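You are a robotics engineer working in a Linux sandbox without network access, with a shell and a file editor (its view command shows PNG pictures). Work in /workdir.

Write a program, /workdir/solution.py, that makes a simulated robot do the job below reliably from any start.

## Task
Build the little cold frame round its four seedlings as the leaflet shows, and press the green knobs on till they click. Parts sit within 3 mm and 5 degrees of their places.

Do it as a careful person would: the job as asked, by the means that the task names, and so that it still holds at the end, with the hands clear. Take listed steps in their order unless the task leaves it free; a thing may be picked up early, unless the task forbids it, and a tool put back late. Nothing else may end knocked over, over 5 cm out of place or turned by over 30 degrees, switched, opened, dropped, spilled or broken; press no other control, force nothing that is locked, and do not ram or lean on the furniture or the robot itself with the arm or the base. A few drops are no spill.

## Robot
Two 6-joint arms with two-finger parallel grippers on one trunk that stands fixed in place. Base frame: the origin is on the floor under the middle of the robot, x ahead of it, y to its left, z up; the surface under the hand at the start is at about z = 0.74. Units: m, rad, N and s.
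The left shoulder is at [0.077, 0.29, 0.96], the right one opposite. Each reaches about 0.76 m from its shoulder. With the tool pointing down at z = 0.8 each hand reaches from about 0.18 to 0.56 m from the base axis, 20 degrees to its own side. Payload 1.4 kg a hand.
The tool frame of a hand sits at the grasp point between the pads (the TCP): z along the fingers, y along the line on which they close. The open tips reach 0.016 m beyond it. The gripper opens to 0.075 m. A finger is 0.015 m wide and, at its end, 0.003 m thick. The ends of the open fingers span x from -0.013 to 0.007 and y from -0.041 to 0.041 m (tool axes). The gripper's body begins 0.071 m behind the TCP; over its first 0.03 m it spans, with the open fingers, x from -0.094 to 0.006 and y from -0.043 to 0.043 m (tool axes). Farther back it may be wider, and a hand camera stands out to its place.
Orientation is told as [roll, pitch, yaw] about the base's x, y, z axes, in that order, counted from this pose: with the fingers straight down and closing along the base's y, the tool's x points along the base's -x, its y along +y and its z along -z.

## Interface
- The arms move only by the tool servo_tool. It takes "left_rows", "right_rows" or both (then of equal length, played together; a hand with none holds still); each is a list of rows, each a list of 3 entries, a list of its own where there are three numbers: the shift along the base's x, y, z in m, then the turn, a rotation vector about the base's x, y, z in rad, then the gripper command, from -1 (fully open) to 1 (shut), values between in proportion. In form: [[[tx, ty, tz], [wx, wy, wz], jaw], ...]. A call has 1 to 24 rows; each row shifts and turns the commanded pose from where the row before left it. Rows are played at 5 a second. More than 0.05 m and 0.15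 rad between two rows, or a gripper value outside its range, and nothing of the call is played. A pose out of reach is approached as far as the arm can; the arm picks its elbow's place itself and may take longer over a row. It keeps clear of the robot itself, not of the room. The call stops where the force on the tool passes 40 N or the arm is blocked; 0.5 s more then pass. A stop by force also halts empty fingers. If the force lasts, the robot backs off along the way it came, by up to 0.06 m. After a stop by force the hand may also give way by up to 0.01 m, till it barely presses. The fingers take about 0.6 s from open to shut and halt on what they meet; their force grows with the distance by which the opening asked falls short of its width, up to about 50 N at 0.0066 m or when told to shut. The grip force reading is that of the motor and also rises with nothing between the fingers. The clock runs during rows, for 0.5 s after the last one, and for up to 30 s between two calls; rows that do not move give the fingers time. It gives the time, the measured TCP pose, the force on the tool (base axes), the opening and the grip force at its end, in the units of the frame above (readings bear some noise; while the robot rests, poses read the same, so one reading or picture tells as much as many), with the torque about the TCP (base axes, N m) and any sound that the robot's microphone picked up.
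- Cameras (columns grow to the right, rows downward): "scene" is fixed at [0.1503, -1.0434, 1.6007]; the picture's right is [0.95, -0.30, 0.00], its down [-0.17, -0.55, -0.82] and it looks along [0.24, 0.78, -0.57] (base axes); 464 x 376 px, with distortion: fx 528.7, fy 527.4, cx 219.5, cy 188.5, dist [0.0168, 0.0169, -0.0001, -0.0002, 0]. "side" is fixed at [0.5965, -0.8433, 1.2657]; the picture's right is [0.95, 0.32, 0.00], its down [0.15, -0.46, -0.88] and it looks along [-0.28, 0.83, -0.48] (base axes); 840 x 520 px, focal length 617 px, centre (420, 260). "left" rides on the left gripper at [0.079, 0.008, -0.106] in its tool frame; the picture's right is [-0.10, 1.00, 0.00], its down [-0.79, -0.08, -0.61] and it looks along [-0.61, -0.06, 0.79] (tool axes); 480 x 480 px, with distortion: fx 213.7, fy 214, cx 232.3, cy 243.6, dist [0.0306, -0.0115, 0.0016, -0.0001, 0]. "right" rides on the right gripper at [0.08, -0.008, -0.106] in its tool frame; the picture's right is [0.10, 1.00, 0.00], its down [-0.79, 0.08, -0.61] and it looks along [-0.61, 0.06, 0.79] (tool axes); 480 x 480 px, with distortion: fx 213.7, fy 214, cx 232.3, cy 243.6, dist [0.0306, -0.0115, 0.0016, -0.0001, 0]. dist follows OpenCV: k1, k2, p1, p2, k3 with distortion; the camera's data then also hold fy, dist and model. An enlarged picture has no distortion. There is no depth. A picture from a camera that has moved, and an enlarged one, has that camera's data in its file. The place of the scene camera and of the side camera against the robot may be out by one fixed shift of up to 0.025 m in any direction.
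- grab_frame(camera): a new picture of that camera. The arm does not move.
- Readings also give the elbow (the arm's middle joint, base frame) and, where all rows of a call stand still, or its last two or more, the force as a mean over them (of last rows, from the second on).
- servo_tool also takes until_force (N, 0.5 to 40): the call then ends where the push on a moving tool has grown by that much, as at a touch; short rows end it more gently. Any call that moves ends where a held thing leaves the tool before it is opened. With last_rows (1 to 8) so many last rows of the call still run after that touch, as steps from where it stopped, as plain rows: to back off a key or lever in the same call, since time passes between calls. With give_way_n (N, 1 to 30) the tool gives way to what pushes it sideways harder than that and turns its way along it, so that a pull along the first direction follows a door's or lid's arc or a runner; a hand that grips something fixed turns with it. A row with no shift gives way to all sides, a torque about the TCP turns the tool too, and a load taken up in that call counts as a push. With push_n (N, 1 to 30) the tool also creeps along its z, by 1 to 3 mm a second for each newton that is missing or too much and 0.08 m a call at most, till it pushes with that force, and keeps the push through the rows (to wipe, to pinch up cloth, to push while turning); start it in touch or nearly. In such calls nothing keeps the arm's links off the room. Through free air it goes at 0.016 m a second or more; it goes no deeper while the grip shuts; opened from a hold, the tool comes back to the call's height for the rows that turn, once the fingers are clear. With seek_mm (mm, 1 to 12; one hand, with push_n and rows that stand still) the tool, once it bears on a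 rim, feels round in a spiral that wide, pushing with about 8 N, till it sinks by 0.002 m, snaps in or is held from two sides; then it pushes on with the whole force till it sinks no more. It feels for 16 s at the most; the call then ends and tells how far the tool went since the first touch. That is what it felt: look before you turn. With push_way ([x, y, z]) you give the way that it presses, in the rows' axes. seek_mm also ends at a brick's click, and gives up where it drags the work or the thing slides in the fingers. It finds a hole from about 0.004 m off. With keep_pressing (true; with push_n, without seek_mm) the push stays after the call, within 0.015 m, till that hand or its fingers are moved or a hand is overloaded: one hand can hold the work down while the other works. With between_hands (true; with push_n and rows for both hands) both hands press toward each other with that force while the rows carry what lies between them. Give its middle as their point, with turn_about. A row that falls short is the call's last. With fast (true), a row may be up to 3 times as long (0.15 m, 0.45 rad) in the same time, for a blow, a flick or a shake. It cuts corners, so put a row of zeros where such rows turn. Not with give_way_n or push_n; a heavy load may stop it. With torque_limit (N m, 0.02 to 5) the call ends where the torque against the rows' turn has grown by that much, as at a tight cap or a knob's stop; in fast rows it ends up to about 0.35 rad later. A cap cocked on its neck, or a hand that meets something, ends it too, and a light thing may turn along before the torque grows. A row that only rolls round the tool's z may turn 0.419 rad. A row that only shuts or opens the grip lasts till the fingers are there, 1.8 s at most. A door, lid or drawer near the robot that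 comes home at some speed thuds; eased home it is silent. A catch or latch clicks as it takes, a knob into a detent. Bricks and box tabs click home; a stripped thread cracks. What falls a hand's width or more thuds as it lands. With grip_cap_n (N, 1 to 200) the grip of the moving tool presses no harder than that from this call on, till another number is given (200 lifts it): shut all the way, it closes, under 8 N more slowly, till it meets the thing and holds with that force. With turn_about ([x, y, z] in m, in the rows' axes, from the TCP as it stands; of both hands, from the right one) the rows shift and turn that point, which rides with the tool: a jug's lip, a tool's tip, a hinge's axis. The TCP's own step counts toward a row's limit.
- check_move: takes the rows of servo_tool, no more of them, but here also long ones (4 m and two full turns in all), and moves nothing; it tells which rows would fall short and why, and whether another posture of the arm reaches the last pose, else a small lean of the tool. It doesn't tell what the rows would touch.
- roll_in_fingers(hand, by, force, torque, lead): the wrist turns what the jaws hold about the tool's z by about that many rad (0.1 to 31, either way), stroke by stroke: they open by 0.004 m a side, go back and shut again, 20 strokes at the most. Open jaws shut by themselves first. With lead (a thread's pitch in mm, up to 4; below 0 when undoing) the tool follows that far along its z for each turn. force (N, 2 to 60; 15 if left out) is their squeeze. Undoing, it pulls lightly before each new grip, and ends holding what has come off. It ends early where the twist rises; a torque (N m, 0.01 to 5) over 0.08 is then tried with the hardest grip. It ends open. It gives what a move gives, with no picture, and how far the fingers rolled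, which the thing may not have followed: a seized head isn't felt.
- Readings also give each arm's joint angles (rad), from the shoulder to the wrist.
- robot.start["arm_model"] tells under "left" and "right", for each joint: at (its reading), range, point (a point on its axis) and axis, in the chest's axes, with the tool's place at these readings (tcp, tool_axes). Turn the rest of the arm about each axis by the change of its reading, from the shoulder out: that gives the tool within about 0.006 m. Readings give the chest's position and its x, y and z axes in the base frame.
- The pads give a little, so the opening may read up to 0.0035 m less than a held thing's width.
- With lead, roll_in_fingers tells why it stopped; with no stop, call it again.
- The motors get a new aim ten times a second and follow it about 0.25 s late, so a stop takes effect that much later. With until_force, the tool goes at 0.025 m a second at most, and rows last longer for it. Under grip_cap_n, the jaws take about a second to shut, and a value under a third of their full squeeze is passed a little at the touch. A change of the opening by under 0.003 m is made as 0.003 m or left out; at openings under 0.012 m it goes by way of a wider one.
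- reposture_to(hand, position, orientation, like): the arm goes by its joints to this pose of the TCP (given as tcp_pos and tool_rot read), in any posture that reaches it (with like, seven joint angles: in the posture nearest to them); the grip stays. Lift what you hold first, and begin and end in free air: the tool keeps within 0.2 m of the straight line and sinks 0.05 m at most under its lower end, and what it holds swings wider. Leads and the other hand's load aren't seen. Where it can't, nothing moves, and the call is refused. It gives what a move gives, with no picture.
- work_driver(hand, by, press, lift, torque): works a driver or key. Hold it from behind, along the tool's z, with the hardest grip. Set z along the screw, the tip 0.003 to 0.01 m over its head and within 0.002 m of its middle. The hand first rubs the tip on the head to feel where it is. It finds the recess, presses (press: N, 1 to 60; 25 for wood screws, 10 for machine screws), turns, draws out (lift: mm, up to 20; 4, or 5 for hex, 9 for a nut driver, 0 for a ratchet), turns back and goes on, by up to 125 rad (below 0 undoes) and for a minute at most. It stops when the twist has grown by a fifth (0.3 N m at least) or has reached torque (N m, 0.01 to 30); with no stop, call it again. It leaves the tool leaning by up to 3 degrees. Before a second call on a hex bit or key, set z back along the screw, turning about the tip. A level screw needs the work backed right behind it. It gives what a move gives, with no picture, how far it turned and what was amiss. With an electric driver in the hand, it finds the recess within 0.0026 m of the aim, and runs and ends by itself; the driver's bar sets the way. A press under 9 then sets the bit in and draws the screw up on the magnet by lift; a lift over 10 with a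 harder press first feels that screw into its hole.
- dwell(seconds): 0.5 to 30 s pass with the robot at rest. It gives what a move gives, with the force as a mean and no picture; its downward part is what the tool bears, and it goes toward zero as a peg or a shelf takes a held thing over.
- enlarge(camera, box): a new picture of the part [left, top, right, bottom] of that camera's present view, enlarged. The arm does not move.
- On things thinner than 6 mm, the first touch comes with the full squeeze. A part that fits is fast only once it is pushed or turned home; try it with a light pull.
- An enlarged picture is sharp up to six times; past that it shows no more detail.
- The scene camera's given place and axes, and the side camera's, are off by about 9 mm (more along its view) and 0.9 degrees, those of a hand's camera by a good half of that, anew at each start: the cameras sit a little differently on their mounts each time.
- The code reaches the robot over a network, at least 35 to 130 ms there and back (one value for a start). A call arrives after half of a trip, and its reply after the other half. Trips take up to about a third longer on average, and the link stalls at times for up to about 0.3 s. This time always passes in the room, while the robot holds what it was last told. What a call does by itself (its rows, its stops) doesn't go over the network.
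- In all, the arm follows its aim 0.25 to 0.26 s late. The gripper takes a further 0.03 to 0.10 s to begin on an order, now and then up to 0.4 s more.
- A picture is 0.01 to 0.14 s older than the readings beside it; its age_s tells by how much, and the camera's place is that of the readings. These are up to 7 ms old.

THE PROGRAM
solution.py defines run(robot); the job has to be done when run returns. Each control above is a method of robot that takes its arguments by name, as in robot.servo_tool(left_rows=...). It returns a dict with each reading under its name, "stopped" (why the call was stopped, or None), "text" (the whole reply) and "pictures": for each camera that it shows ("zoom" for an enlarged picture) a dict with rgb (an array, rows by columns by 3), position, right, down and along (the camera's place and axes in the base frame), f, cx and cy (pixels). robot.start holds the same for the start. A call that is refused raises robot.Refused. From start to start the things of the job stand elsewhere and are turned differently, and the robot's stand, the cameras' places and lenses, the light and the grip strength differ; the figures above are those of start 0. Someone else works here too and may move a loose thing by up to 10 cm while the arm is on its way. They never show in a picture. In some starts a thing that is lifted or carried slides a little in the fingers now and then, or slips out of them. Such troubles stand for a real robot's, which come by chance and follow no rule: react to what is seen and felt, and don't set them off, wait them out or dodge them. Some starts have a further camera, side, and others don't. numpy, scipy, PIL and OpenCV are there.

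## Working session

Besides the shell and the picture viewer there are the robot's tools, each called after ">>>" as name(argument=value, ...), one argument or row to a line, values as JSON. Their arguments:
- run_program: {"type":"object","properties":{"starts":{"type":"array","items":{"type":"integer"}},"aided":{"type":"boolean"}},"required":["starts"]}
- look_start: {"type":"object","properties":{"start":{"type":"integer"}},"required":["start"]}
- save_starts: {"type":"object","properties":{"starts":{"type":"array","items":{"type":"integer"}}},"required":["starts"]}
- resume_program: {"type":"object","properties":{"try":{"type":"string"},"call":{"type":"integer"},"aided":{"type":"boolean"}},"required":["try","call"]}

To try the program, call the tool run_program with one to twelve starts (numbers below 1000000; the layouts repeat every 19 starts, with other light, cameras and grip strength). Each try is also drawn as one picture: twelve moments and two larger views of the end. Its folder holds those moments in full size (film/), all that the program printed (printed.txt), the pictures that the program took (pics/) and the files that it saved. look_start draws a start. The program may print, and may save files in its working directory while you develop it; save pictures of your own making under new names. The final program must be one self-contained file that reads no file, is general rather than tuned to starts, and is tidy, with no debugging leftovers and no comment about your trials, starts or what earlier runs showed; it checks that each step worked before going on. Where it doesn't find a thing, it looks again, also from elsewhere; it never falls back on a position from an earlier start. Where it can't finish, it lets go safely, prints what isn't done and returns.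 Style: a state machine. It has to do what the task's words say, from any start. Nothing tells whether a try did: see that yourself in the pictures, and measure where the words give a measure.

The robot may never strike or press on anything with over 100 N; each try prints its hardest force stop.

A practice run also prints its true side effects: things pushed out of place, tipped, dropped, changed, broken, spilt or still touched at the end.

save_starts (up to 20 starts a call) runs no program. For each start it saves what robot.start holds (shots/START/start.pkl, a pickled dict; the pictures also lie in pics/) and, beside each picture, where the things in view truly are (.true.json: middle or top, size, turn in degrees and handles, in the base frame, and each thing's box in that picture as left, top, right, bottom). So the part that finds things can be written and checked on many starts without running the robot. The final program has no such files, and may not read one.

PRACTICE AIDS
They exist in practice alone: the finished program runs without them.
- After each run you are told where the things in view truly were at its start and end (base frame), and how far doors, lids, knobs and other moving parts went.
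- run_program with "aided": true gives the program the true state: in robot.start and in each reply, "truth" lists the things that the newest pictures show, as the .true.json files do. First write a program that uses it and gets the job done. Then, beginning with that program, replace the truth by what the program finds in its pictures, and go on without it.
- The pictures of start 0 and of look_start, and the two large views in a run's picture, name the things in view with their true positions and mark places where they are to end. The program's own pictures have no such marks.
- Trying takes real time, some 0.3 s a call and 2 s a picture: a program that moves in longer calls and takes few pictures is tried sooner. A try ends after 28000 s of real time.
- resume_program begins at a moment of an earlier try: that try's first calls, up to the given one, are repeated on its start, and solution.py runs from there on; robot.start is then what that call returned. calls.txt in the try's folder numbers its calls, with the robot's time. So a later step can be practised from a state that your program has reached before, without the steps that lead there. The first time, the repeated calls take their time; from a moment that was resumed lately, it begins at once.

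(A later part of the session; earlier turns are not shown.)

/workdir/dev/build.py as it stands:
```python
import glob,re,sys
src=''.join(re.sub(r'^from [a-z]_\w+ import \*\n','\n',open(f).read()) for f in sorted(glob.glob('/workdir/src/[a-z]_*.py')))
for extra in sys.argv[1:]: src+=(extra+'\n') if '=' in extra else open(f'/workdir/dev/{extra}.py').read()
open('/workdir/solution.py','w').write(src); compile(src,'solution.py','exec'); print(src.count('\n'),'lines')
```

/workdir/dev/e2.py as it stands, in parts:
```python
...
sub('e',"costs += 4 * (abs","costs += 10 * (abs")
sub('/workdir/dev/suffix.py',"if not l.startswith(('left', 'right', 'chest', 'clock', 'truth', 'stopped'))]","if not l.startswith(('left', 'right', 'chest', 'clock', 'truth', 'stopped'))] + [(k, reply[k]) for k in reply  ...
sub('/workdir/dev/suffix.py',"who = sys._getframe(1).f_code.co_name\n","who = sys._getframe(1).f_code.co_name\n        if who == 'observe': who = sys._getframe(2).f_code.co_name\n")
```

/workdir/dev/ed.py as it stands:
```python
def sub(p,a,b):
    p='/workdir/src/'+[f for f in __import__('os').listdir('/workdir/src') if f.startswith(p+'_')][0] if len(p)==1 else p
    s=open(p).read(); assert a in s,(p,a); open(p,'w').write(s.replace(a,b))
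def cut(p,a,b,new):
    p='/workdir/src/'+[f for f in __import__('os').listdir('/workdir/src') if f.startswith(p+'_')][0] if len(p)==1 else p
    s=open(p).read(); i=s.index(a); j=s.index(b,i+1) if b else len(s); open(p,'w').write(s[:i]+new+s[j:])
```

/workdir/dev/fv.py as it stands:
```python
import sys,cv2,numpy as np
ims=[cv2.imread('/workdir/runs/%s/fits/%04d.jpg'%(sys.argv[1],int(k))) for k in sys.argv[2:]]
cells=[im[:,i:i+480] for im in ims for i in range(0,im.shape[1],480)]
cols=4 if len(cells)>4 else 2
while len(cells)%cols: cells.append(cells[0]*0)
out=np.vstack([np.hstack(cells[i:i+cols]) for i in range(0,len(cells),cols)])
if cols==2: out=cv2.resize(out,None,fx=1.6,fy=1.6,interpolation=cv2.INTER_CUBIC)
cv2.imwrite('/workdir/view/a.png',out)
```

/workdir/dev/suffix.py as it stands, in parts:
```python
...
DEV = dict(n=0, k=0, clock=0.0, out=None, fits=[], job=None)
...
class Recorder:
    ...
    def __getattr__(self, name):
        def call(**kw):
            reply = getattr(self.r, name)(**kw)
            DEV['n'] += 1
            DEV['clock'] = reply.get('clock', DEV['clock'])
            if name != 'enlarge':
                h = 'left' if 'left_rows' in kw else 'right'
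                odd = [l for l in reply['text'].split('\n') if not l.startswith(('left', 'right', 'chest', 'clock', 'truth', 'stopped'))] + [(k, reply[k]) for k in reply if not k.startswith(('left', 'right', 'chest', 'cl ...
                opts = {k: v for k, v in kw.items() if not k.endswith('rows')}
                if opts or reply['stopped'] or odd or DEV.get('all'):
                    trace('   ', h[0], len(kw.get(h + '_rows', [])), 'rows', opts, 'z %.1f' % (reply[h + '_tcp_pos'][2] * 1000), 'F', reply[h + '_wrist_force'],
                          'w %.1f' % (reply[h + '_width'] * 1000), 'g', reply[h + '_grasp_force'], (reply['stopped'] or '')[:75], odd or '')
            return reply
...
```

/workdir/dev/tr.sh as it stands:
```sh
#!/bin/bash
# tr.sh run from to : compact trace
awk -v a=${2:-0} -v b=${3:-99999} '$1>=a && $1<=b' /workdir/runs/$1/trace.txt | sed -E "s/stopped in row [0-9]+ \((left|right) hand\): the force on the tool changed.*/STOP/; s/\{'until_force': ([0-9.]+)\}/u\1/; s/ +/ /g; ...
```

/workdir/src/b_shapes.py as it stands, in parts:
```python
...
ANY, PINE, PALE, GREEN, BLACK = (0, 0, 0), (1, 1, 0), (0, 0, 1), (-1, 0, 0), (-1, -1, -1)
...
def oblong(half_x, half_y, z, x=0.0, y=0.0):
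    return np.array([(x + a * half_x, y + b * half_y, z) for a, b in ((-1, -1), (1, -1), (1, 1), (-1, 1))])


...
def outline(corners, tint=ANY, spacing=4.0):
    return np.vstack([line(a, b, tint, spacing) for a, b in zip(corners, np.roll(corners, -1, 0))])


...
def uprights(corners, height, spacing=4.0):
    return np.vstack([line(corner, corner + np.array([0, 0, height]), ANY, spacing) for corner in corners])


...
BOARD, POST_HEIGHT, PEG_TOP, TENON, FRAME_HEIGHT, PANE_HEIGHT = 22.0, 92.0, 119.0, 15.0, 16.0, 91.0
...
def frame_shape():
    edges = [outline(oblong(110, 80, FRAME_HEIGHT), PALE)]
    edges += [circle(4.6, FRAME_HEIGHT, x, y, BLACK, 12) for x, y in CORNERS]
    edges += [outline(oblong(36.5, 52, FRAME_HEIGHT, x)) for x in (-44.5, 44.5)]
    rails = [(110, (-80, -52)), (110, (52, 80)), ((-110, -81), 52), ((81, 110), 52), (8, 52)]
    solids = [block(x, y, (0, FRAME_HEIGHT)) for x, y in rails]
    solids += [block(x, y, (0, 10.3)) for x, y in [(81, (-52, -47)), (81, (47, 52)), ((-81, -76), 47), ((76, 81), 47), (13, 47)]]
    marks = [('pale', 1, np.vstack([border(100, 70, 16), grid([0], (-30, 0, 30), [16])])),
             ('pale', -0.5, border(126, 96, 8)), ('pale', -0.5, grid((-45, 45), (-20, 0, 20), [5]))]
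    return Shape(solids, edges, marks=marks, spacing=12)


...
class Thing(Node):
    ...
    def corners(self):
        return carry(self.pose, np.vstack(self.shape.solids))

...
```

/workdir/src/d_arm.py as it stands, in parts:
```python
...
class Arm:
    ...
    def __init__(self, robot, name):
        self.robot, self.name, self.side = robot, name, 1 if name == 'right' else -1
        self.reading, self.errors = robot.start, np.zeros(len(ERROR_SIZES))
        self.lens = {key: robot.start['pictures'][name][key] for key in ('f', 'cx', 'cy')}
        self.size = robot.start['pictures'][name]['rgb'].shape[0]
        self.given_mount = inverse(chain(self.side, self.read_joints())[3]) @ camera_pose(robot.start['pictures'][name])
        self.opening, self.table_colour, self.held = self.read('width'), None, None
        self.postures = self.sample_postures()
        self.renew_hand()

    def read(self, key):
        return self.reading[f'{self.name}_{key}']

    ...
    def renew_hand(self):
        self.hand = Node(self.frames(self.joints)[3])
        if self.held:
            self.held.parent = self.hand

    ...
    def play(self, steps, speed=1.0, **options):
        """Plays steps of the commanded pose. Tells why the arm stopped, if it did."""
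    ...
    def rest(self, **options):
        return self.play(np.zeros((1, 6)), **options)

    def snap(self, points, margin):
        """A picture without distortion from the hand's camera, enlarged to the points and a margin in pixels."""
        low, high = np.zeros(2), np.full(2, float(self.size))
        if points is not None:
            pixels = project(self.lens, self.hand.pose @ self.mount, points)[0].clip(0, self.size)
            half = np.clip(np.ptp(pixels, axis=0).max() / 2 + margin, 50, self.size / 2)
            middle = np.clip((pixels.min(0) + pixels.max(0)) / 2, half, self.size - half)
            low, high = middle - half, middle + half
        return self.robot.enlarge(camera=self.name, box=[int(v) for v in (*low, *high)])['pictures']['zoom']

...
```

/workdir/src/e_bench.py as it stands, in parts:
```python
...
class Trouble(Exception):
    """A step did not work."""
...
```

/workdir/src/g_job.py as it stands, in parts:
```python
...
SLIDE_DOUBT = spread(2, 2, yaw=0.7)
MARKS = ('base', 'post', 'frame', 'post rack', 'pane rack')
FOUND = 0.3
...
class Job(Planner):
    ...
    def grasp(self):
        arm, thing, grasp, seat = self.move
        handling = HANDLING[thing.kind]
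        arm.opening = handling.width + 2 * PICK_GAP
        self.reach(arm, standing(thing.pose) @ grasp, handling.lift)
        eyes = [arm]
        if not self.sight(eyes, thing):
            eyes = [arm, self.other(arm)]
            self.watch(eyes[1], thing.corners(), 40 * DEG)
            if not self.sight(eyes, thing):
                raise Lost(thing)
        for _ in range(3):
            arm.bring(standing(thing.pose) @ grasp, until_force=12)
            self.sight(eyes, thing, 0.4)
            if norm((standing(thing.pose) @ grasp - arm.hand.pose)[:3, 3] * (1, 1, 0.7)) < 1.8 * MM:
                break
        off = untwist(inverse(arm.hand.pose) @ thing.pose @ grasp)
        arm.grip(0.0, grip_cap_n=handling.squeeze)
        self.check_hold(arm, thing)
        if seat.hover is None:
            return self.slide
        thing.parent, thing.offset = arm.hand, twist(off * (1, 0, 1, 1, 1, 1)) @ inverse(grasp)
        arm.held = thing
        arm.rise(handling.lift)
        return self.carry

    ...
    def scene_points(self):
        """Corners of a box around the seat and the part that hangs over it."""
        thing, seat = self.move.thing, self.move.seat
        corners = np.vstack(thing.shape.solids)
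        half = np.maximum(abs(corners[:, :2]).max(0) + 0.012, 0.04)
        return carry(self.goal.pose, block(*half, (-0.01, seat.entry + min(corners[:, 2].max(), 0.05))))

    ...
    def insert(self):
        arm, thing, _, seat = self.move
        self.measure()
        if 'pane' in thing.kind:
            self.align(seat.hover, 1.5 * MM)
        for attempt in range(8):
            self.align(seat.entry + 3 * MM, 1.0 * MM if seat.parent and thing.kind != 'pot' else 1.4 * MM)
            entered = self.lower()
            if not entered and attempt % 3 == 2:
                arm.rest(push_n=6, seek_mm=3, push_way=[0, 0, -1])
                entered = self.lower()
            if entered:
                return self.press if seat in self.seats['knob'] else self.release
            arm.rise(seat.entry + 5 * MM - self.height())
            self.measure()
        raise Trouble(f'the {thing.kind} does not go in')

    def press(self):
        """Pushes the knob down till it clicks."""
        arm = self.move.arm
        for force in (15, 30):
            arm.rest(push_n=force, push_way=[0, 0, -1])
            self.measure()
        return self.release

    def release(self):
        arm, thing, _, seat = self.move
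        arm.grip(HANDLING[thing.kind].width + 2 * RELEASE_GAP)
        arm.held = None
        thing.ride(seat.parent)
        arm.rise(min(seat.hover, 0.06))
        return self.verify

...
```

```bash
cd /workdir; W=230 bash dev/tr.sh 016_start0 | grep -v "rows u1[02]" | cut -c1-200 | head -150
```

```text
508 STATE grasp left knob [271.83 160.31 740. ] tilt 0
510 fit 1 sight knob [0.83] hand 1.2/0.4 knob 2.5/0.2
515 fit 2 sight knob [0.56] hand 0.7/0.1 knob 0.1/0.0
516 l 1 rows {'grip_cap_n': 200} z 757.8 F [0.3, -0.1, 2.2] w 19.7 g 49.8 
517 STATE carry
518 fit 3 carry knob [0.52] knob 0.3/0.3
520 STATE insert
522 fit 4 measure knob [0.68 0.96 0.86 0. 0.82 0. 0.78] base 1.0/0.1 hand 0.6/0.5 hand 1.3/0.2 knob 2.4/5.3
522 off [ 2.28 0.19 37.93] [-4.21 3.46 0.86] miss 2.3
526 fit 5 measure knob [0.67 0.97 0.84 0. 0.84 0. 0.84] base 0.4/0.1 hand 1.1/0.6 hand 0.3/0.1 knob 0.2/0.4
526 off [-0.98 -0.77 13.83] [ 0.08 0.2 -0.31] miss 1.2
532 fit 6 measure knob [0.66 0.95 0.83 0. 0.85 0. 0.86] base 0.2/0.0 hand 1.7/0.6 hand 0.1/0.1 knob 0.1/0.4
532 off [-0.94 0.24 12.21] [0.48 0.27 0.06] miss 1.0
536 fit 7 measure knob [0.66 0.96 0.79 0. 0.85 0. 0.83] base 0.3/0.1 hand 0.9/0.6 hand 0.4/0.0 knob 0.1/0.2
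536 off [ 0.21 1.15 14.55] [-0.08 -0.02 0.15] miss 1.2
537 l 1 rows u8 z 888.3 F [0.3, -1.6, 5.9] w 19.7 g 50.4 
538 l 1 rows u8 z 887.4 F [0.0, -2.0, 10.4] w 19.7 g 50.1 
540 fit 8 measure knob [0.64 0.93 0.72 0.15 0.82 0. 0.84] base 0.7/0.0 hand 1.5/0.4 hand 0.8/0.1 knob 0.2/0.9
540 off [1.38 0.73 1.15] [ 1.06 -2.27 -0.13] miss 1.6
540 STATE press
541 l 1 rows {'push_n': 15, 'push_way': [0, 0, -1]} z 887.0 F [-0.3, -2.7, 13.7] w 19.7 g 49.3 
543 fit 9 measure knob [0.71 0.93 0.72 0.24 0.87 0. 0.87] base 1.0/0.0 hand 2.1/0.4 hand 0.4/0.0 knob 3.4/5.5
543 off [ 1.05 0.18 -1.38] [ 5.52 -6.39 -0.03] miss 1.1
544 l 1 rows {'push_n': 30, 'push_way': [0, 0, -1]} z 885.3 F [-0.9, -2.4, 18.5] w 19.7 g 50.3 
546 fit 10 measure knob [0.82 0.83 0.63 0.33 0.86 0. 0.81] base 2.4/0.2 hand 4.7/1.2 hand 1.1/0.2 knob 1.0/2.6
546 off [ 1.76 0.26 -1. ] [ 4.4 -6.5 -0.1] miss 1.8
546 STATE release
548 STATE verify
550 fit 11 measure knob [0.68 0.9 0.71 0. 0.89 0. 0.86] base 1.5/0.2 hand 0.5/0.1 hand 1.2/0.2 knob 1.3/0.5
550 off [ 0.52 -0.33 1.17] [ 0.43 0.24 -0. ] miss 0.6
550 STATE choose
550 STATE grasp right knob [262.94 79.46 740. ] tilt 30
552 fit 12 sight knob [0.67] hand 1.5/0.1 knob 3.7/0.1
557 fit 13 sight knob [0.59] hand 1.5/0.2 knob 1.1/0.0
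562 fit 14 sight knob [0.59] hand 0.5/0.5 knob 0.2/0.0
563 r 1 rows {'grip_cap_n': 200} z 767.5 F [-0.1, -0.5, -0.6] w 20.0 g 50.1 
564 STATE carry
565 fit 15 carry knob [0.61] knob 0.9/0.3
568 STATE insert
570 fit 16 measure knob [0.67 0. 0.83 0.71 0. 0. 0. ] base 0.4/0.3 hand 1.2/0.2 hand 1.7/0.2 knob 0.7/2.6
570 off [ 2.39 1.34 39.21] [-1.7 1.45 0.58] miss 2.7
574 fit 17 measure knob [0.59 0.08 0.77 0.73 0. 0. 0. ] base 0.3/0.1 hand 0.5/0.1 hand 1.2/0.2 knob 0.1/1.1
574 off [-1.16 1.09 13.82] [ 0.47 -0.76 0.12] miss 1.6
580 fit 18 measure knob [0.63 0. 0.79 0.71 0. 0. 0. ] base 0.2/0.0 hand 0.3/0.0 hand 1.3/0.2 knob 0.1/0.2
580 off [-1.32 -0.4 12.4 ] [-0.08 0.55 0.04] miss 1.4
586 fit 19 measure knob [0.59 0. 0.75 0.72 0. 0. 0. ] base 0.3/0.0 hand 0.2/0.1 hand 0.4/0.4 knob 0.3/1.3
586 off [-0.09 0.07 14.19] [ 1.16 -0.87 0.01] miss 0.1
587 r 1 rows u8 z 899.0 F [-1.2, 0.2, 4.0] w 20.0 g 49.9 
589 fit 20 measure knob [0.66 0. 0.73 0.66 0. 0. 0. ] base 1.9/0.1 hand 1.5/0.5 hand 1.3/0.3 knob 0.5/0.7
589 off [1.38 0.67 0.82] [ 1.86 -2.23 -0.46] miss 1.5
589 STATE press
590 r 1 rows {'push_n': 15, 'push_way': [0, 0, -1]} z 898.0 F [0.6, 0.1, 7.5] w 20.0 g 50.1 
592 fit 21 measure knob [0.58 0. 0.68 0.63 0. 0. 0. ] base 3.7/0.2 hand 3.2/1.0 hand 3.0/0.5 knob 0.8/0.5
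592 off [2. 0.81 0.1 ] [ 2.26 -2.72 -1.11] miss 2.2
593 r 1 rows {'push_n': 30, 'push_way': [0, 0, -1]} z 896.4 F [-1.7, -1.2, 11.9] w 20.0 g 49.5 ['heard: snap', ('heard', 'snap')]
595 fit 22 measure knob [0.53 0. 0.72 0.66 0. 0. 0. ] base 2.0/0.2 hand 3.8/1.2 hand 4.2/1.3 knob 2.4/3.0
595 off [ 2.07 1.01 -0.76] [ 1.55 -2.1 -1.36] miss 2.3
595 STATE release
597 STATE verify
599 fit 23 measure knob [0.68 0. 0.76 0.71 0. 0. 0. ] base 9.9/0.1 hand 4.8/2.3 hand 1.4/0.6 knob 0.8/0.4
599 off [ 0.8 -0.04 0.09] [-0.02 0.36 -0. ] miss 0.8
599 STATE choose
599 STATE grasp right knob [270.43 -21.39 740. ] tilt 20
602 fit 24 sight knob [0.6] hand 1.7/0.1 knob 4.9/0.0
605 fit 25 sight knob [0.52] hand 2.0/0.3 knob 0.6/0.0
606 r 1 rows {'grip_cap_n': 200} z 762.5 F [-0.3, 0.0, 4.4] w 19.7 g 50.5 
607 STATE carry
608 fit 26 carry knob [0.68] knob 0.9/0.5
610 STATE insert
612 fit 27 measure knob [0.68 0.81 0.58 0.61 0.58 0.53 0.11] base 0.8/0.2 hand 0.9/0.2 hand 1.4/0.1 knob 0.8/0.6
612 off [-4.17 -0.01 37.27] [0.3 0.32 0.69] miss 4.2
615 fit 28 measure knob [0.66 0.81 0.65 0.61 0.59 0.56 0. ] base 0.3/0.0 hand 0.4/0.1 hand 1.0/0.2 knob 0.6/0.4
615 off [ 0.43 -0.17 15.15] [ 0.03 0.42 -0.15] miss 0.5
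616 r 1 rows u8 z 894.6 F [-2.8, -2.5, 0.3] w 19.7 g 49.7 STOP
618 fit 29 measure knob [0.58 0.82 0.64 0.6 0.59 0.62 0. ] base 0.3/0.1 hand 0.4/0.1 hand 1.6/0.1 knob 1.1/1.1
618 off [ 2.24 2.17 -0.25] [ 0.57 1.07 -0.35] miss 3.1
618 STATE press
619 r 1 rows {'push_n': 15, 'push_way': [0, 0, -1]} z 892.5 F [-0.9, 0.4, 12.3] w 19.7 g 49.9 ['heard: snap', ('heard', 'snap')]
621 fit 30 measure knob [0.4 0.85 0.63 0.6 0.58 0.55 0. ] base 0.6/0.0 hand 0.2/0.2 hand 1.7/0.0 knob 4.4/1.4
621 off [ 0.77 -1.06 0.07] [-0.32 0.28 -0.97] miss 1.3
622 r 1 rows {'push_n': 30, 'push_way': [0, 0, -1]} z 891.5 F [-2.1, -2.1, 18.7] w 19.7 g 50.1 
624 fit 31 measure knob [0.41 0.83 0.59 0.61 0.58 0.54 0. ] base 0.7/0.0 hand 0.5/0.3 hand 3.4/0.5 knob 1.0/0.4
624 off [ 2.21 0.61 -1.11] [ 0.45 -0.75 -1.22] miss 2.3
624 STATE release
626 STATE verify
628 fit 32 measure knob [0.55 0.8 0.65 0.63 0.61 0.63 0. ] base 1.7/0.0 hand 0.8/0.6 hand 1.6/0.3 knob 1.4/0.4
628 off [0.74 0.54 1.04] [ 0.36 -0.18 -0. ] miss 0.9
628 STATE choose
628 STATE grasp right knob [570.97 -58.24 740. ] tilt 50
630 fit 33 sight knob [0.62] hand 0.3/0.1 knob 1.2/0.0
635 fit 34 sight knob [0.57] hand 1.0/0.1 knob 1.0/0.0
637 fit 35 sight knob [0.6] hand 1.4/0.3 knob 0.2/0.0
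640 fit 36 sight knob [0.58] hand 0.6/0.2 knob 1.1/0.0
641 r 1 rows {'grip_cap_n': 200} z 767.8 F [-1.0, -0.6, -0.5] w 19.7 g 49.9 
642 STATE carry
643 fit 37 carry knob [0.56] knob 0.4/1.0
646 STATE insert
648 fit 38 measure knob [0.75 0.83 0.7 0. 0.62 0.84 0.8 ] base 0.9/0.3 hand 1.1/0.4 hand 0.2/0.8 knob 0.3/1.6
648 off [-3.05 -2.83 36.12] [-2.59 1.75 0.85] miss 4.2
654 fit 39 measure knob [0.76 0.85 0.76 0. 0.64 0.84 0.83] base 0.8/0.1 hand 0.7/0.1 hand 1.2/0.6 knob 0.8/0.2
654 off [ 1.99 -0.59 15.26] [ 0.13 -0.63 -0.26] miss 2.1
659 fit 40 measure knob [0.73 0.86 0.75 0. 0.62 0.83 0.82] base 0.4/0.0 hand 0.4/0.0 hand 1.0/0.6 knob 0.1/1.4
659 off [ 0.35 0.09 14.63] [ 0.95 -0.92 0.18] miss 0.4
660 r 1 rows u8 z 904.1 F [-0.5, -0.2, 2.4] w 19.7 g 50.3 
662 fit 41 measure knob [0.68 0.76 0.74 0. 0.59 0.77 0.8 ] base 0.7/0.3 hand 0.8/0.5 hand 1.8/0.4 knob 0.5/0.4
662 off [0.39 0.92 1.51] [ 2.06 -1.59 0.44] miss 1.0
662 STATE press
663 r 1 rows {'push_n': 15, 'push_way': [0, 0, -1]} z 903.8 F [-1.1, -2.5, 6.5] w 19.7 g 50.4 
665 fit 42 measure knob [0.71 0.57 0.59 0. 0.5 0.73 0.63] base 0.9/0.2 hand 1.6/0.4 hand 0.4/0.6 knob 1.0/0.6
665 off [1.97 3.41 0.91] [ 3.52 -2.61 0.77] miss 3.9
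666 r 1 rows {'push_n': 30, 'push_way': [0, 0, -1]} z 902.2 F [-2.7, -5.3, 9.0] w 19.7 g 49.7 
668 fit 43 measure knob [0.65 0.46 0.54 0. 0.47 0.55 0.61] base 0.9/0.3 hand 0.7/0.6 hand 1.8/0.6 knob 0.5/1.2
668 off [ 3.35 5.02 -0. ] [ 5.49 -3.74 0.73] miss 6.0
668 STATE release
670 STATE verify
672 fit 44 measure knob [0.63 0.96 0.85 0. 0.65 0.85 0.81] base 2.6/0.6 hand 2.1/1.3 hand 0.7/0.4 knob 1.6/0.3
672 off [-0.34 -0.54 1.46] [ 0.17 -0.27 -0. ] miss 0.6
672 STATE choose
672 STATE grasp left lid [ 296.31 -139.4 740. ] tilt 20
675 fit 45 sight lid [0.95] hand 0.6/0.1 lid 0.7/0.1
680 fit 46 sight lid [0.89] hand 2.1/0.3 lid 1.3/0.3
682 fit 47 sight lid [0.91] hand 2.1/0.3 lid 0.7/0.0
683 l 1 rows {'grip_cap_n': 200} z 770.6 F [1.5, -2.8, 0.8] w 18.9 g 49.8 
684 STATE carry
685 fit 48 carry lid [0.87] lid 0.6/0.1
687 STATE insert
689 fit 49 measure lid [0.54 0.33 0.86 0. 0. 0. 0.67] base 1.3/0.2 hand 1.3/0.2 hand 0.5/0.1 lid 0.3/0.3
689 off [ 0.03 1.18 44.47] [-0.07 0.15 0.37] miss 1.6
695 fit 50 measure lid [0.6 0.2 0.77 0.17 0.07 0. 0.76] base 1.0/0.0 hand 0.6/0.2 hand 1.4/0.3 lid 0.7/0.3
695 off [ 0.67 -0.86 8.8 ] [ 0.15 -0.35 0.07] miss 1.2
701 fit 51 measure lid [0.62 0.21 0.79 0.21 0.13 0. 0.77] base 0.2/0.0 hand 0.8/0.1 hand 0.3/0.1 lid 0.2/0.2
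701 off [-0.49 -0.03 7.77] [ 0.35 0.54 -0.05] miss 0.5
702 l 1 rows u8 z 897.8 F [-0.9, 1.8, 0.3] w 18.9 g 50.3 STOP
704 fit 52 measure lid [0.62 0.2 0.8 0.25 0.08 0. 0.78] base 0.6/0.1 hand 0.9/0.1 hand 0.5/0.1 lid 0.4/1.0
704 off [-0.87 0.01 6.18] [ 0.1 1.59 -0.05] miss 0.9
707 fit 53 measure lid [0.62 0.23 0.78 0.24 0.11 0. 0.74] base 0.0/0.0 hand 0.9/0.2 hand 0.3/0.0 lid 0.1/0.1
707 off [-0.05 -0.78 8.87] [ 0.15 1.56 -0.1 ] miss 0.9
708 l 1 rows u8 z 896.4 F [-0.1, 0.0, -0.6] w 18.9 g 49.9 STOP
710 fit 54 measure lid [0.66 0.21 0.8 0.33 0.18 0. 0.74] base 0.4/0.1 hand 0.3/0.0 hand 0.4/0.1 lid 0.5/1.2
710 off [-3.09 -0.25 4.65] [ 0.1 3.21 -0.17] miss 3.3
713 fit 55 measure lid [0.61 0.22 0.76 0.2 0.1 0. 0.74] base 0.4/0.0 hand 0.5/0.1 hand 0.3/0.1 lid 0.1/0.1
713 off [-1.46 -1.01 7.36] [ 0.06 3.01 -0.11] miss 1.9
719 fit 56 measure lid [0.6 0.19 0.78 0.11 0.1 0. 0.73] base 0.4/0.0 hand 0.6/0.1 hand 0.2/0.0 lid 0.1/0.1
719 off [0.2 0.2 8.24] [ 0.04 -0.11 0.02] miss 0.3
720 l 1 rows u8 z 892.3 F [0.0, -0.1, 3.7] w 18.9 g 50.0 
722 fit 57 measure lid [0.82 0.2 0.81 0.13 0.09 0. 0.74] base 0.2/0.0 hand 1.6/0.1 hand 0.4/0.1 lid 0.2/0.7
722 off [0.48 0.04 1.5 ] [0.05 0.27 0.01] miss 0.5
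722 STATE release
724 STATE verify
726 fit 58 measure lid [0.87 0.19 0.83 0.67 0.1 0. 0.73] base 0.2/0.0 hand 0.3/0.1 hand 0.2/0.0 lid 1.4/0.5
```

View /workdir/runs/016_start0/film.png

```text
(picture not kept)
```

```bash
cd /workdir/dev; bash tr.sh 016_start0 726 | grep -v "rows u1[02]" | tail -22; python fv.py 016_start0 10 22 23 43 47 58
```

```text
726 STATE grasp right lid [ 311.95 -236.58 740. ] tilt 20
728 fit 59 sight lid [0.97] hand 0.5/0.2 lid 1.3/0.2
733 fit 60 sight lid [0.9] hand 0.7/0.1 lid 0.1/0.1
734 r 1 rows {'grip_cap_n': 200} z 770.8 F [-0.7, -0.7, 0.6] w 18.6 g 49.8 
735 STATE carry
736 fit 61 carry lid [0.82] lid 0.7/0.2
739 STATE insert
741 fit 62 measure lid [0.5 0.69 0.66 0.8 0. 0.6 0. ] base 0.6/0.4 hand 1.8/0.6 hand 0.4/0.3 lid 0.3/0.1
741 off [ 0.14 0.37 41.55] [ 0.49 -0.44 0.49] miss 0.9
747 fit 63 measure lid [0.7 0.7 0.69 0.62 0. 0.67 0. ] base 0.2/0.2 hand 0.3/0.1 hand 0.6/0.0 lid 0.1/0.2
747 off [ 0.75 -0.35 6.82] [ 0.1 -0.01 -0.31] miss 1.2
752 fit 64 measure lid [0.68 0.78 0.69 0.61 0. 0.65 0. ] base 0.5/0.1 hand 0.4/0.1 hand 1.0/0.1 lid 0.2/0.1
752 off [ 0.68 -0.79 9.39] [ 0.12 -0.11 -0.01] miss 1.0
753 r 1 rows u8 z 896.8 F [2.0, 1.4, 5.6] w 18.6 g 50.0 
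755 fit 65 measure lid [0.79 0.74 0.62 0.68 0. 0.63 0. ] base 0.2/0.2 hand 0.6/0.3 hand 0.9/0.2 lid 0.3/0.5
755 off [ 0.72 -0.45 0.86] [-0.17 -0.08 -0.33] miss 1.2
755 STATE release
757 STATE verify
759 fit 66 measure lid [0.83 0.72 0.65 0.58 0. 0.65 0. ] base 0.2/0.1 hand 0.1/0.1 hand 0.6/0.2 lid 1.2/0.4
759 off [ 0.69 -0.5 0.81] [-0.12 0.27 -0.31] miss 1.2
759 STATE choose
759 STATE finish
```

View /workdir/view/a.png

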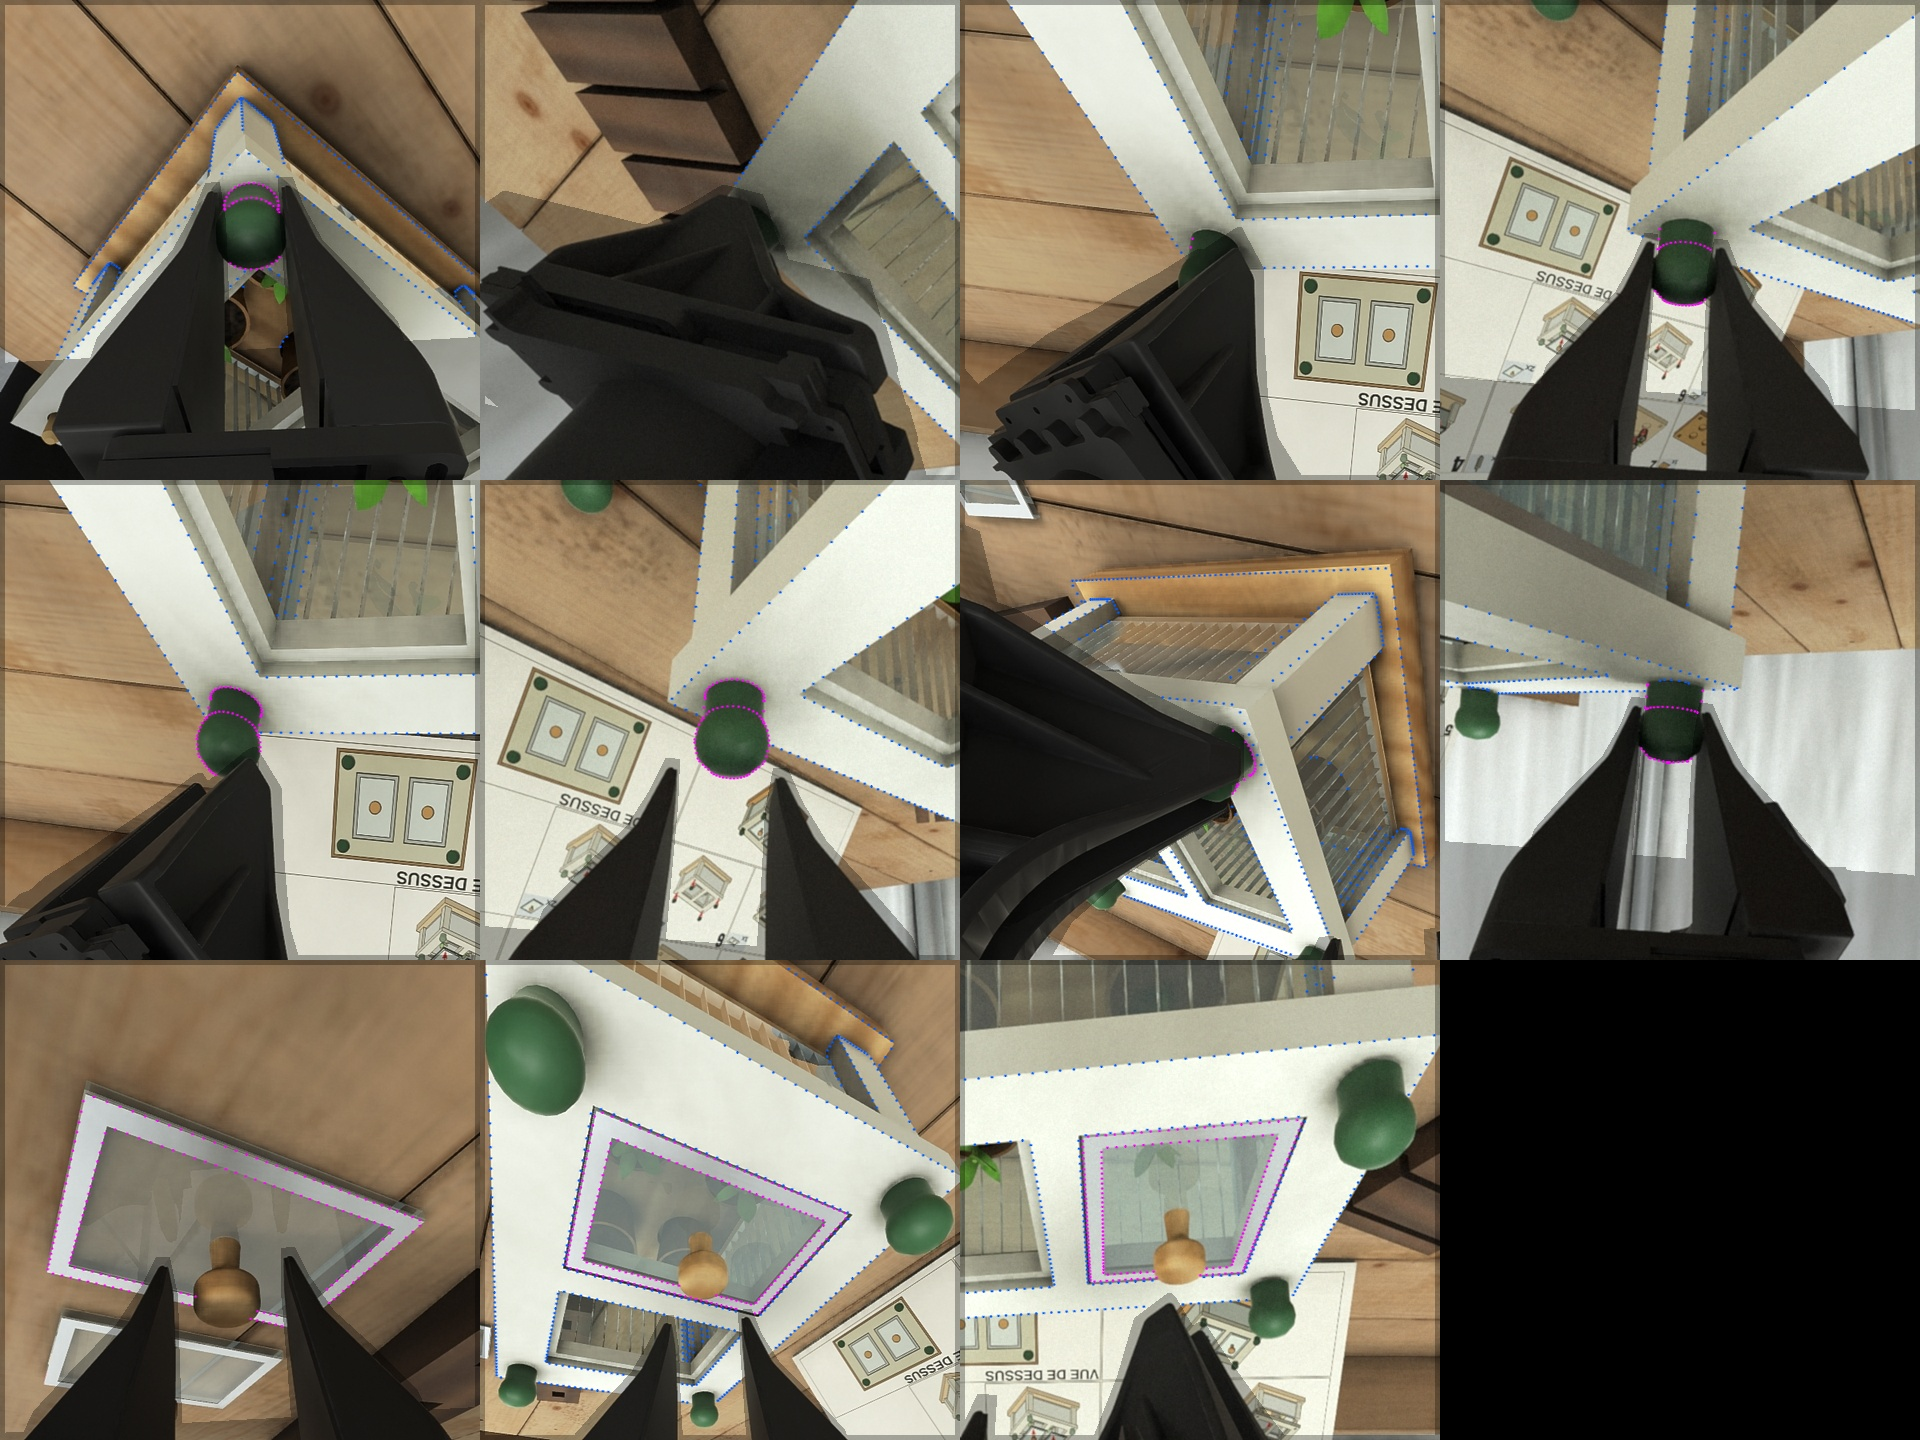

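```bash
cd /workdir/dev; cat > e3.py <<'E'
from ed import *
cut('g','    def press(self)','    def release(self)','''    def press(self):
        """Pushes the knob down, harder and harder, till it clicks."""
        arm = self.move.arm
        for force in (12, 20, 26, 30, 30):
            if not arm.clicked:
                arm.push(force, 10)
        arm.push(1, 6)
        if not arm.clicked:
            raise Trouble('the knob does not click')
        return self.release

''')
sub('g',"        arm.held = thing\n","        arm.held, arm.clicked = thing, False\n")
sub('d',"self.opening, self.table_colour, self.held = self.read('width'), None, None","self.opening, self.table_colour, self.held, self.clicked = self.read('width'), None, None, False")
sub('d',"""        self.renew_hand()
        return self.reading
""","""        self.clicked |= any(word in str(self.reading.get('heard')) for word in ('snap', 'click'))
        self.renew_hand()
        return self.reading
""")
sub('d',"""    def snap(self, points, margin):""","""    def push(self, force, rows, **options):
        return self.play(np.zeros((rows, 6)), push_n=force, push_way=[0, 0, -1], **options)

    def snap(self, points, margin):""")
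sub('g',"arm.rest(push_n=6, seek_mm=3, push_way=[0, 0, -1])","arm.push(6, 1, seek_mm=3)")
sub('b',"    edges = [outline(oblong(110, 80, FRAME_HEIGHT), PALE)]\n","    edges = [outline(oblong(110, 80, FRAME_HEIGHT), PALE), outline(oblong(110, 80, 0), ANY, 6), uprights(oblong(110, 80, 0), FRAME_HEIGHT, 2)]\n")
sub('g',"MARKS = ('base', 'post', 'frame', 'post rack', 'pane rack')","MARKS = ('base', 'post', 'frame', 'knob', 'post rack', 'pane rack')")
sub('g',"half = np.maximum(abs(corners[:, :2]).max(0) + 0.012, 0.04)","half = np.maximum(abs(corners[:, :2]).max(0) + 0.012, 0.055 if thing.kind == 'knob' else 0.04)")
sub('/workdir/dev/suffix.py',"if opts or reply['stopped'] or odd or DEV.get('all'):","if opts or reply['stopped'] or odd or DEV.get('all') or sys._getframe(3).f_code.co_name == 'rest':")
sub('/workdir/dev/suffix.py',"'clock', 'truth', 'stopped'))] + [(k","'clock', 'truth', 'stopped', 'heard'))] + [(k")
E
python e3.py; python build.py suffix; cat truth.py
```

```text
1803 lines
import json,glob,pickle,numpy as np
def things(i):
    th={}
    for f in sorted(glob.glob(f'/workdir/shots/{i}/pics/*.true.json')):
        for t in json.load(open(f))['things']:
            th[(t['name'],tuple(t['centre']))]=t
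    out={}
    for k,t in th.items(): out.setdefault(k[0],[]).append(t)
    return out
def start(i): return pickle.load(open(f'/workdir/shots/{i}/start.pkl','rb'))
```

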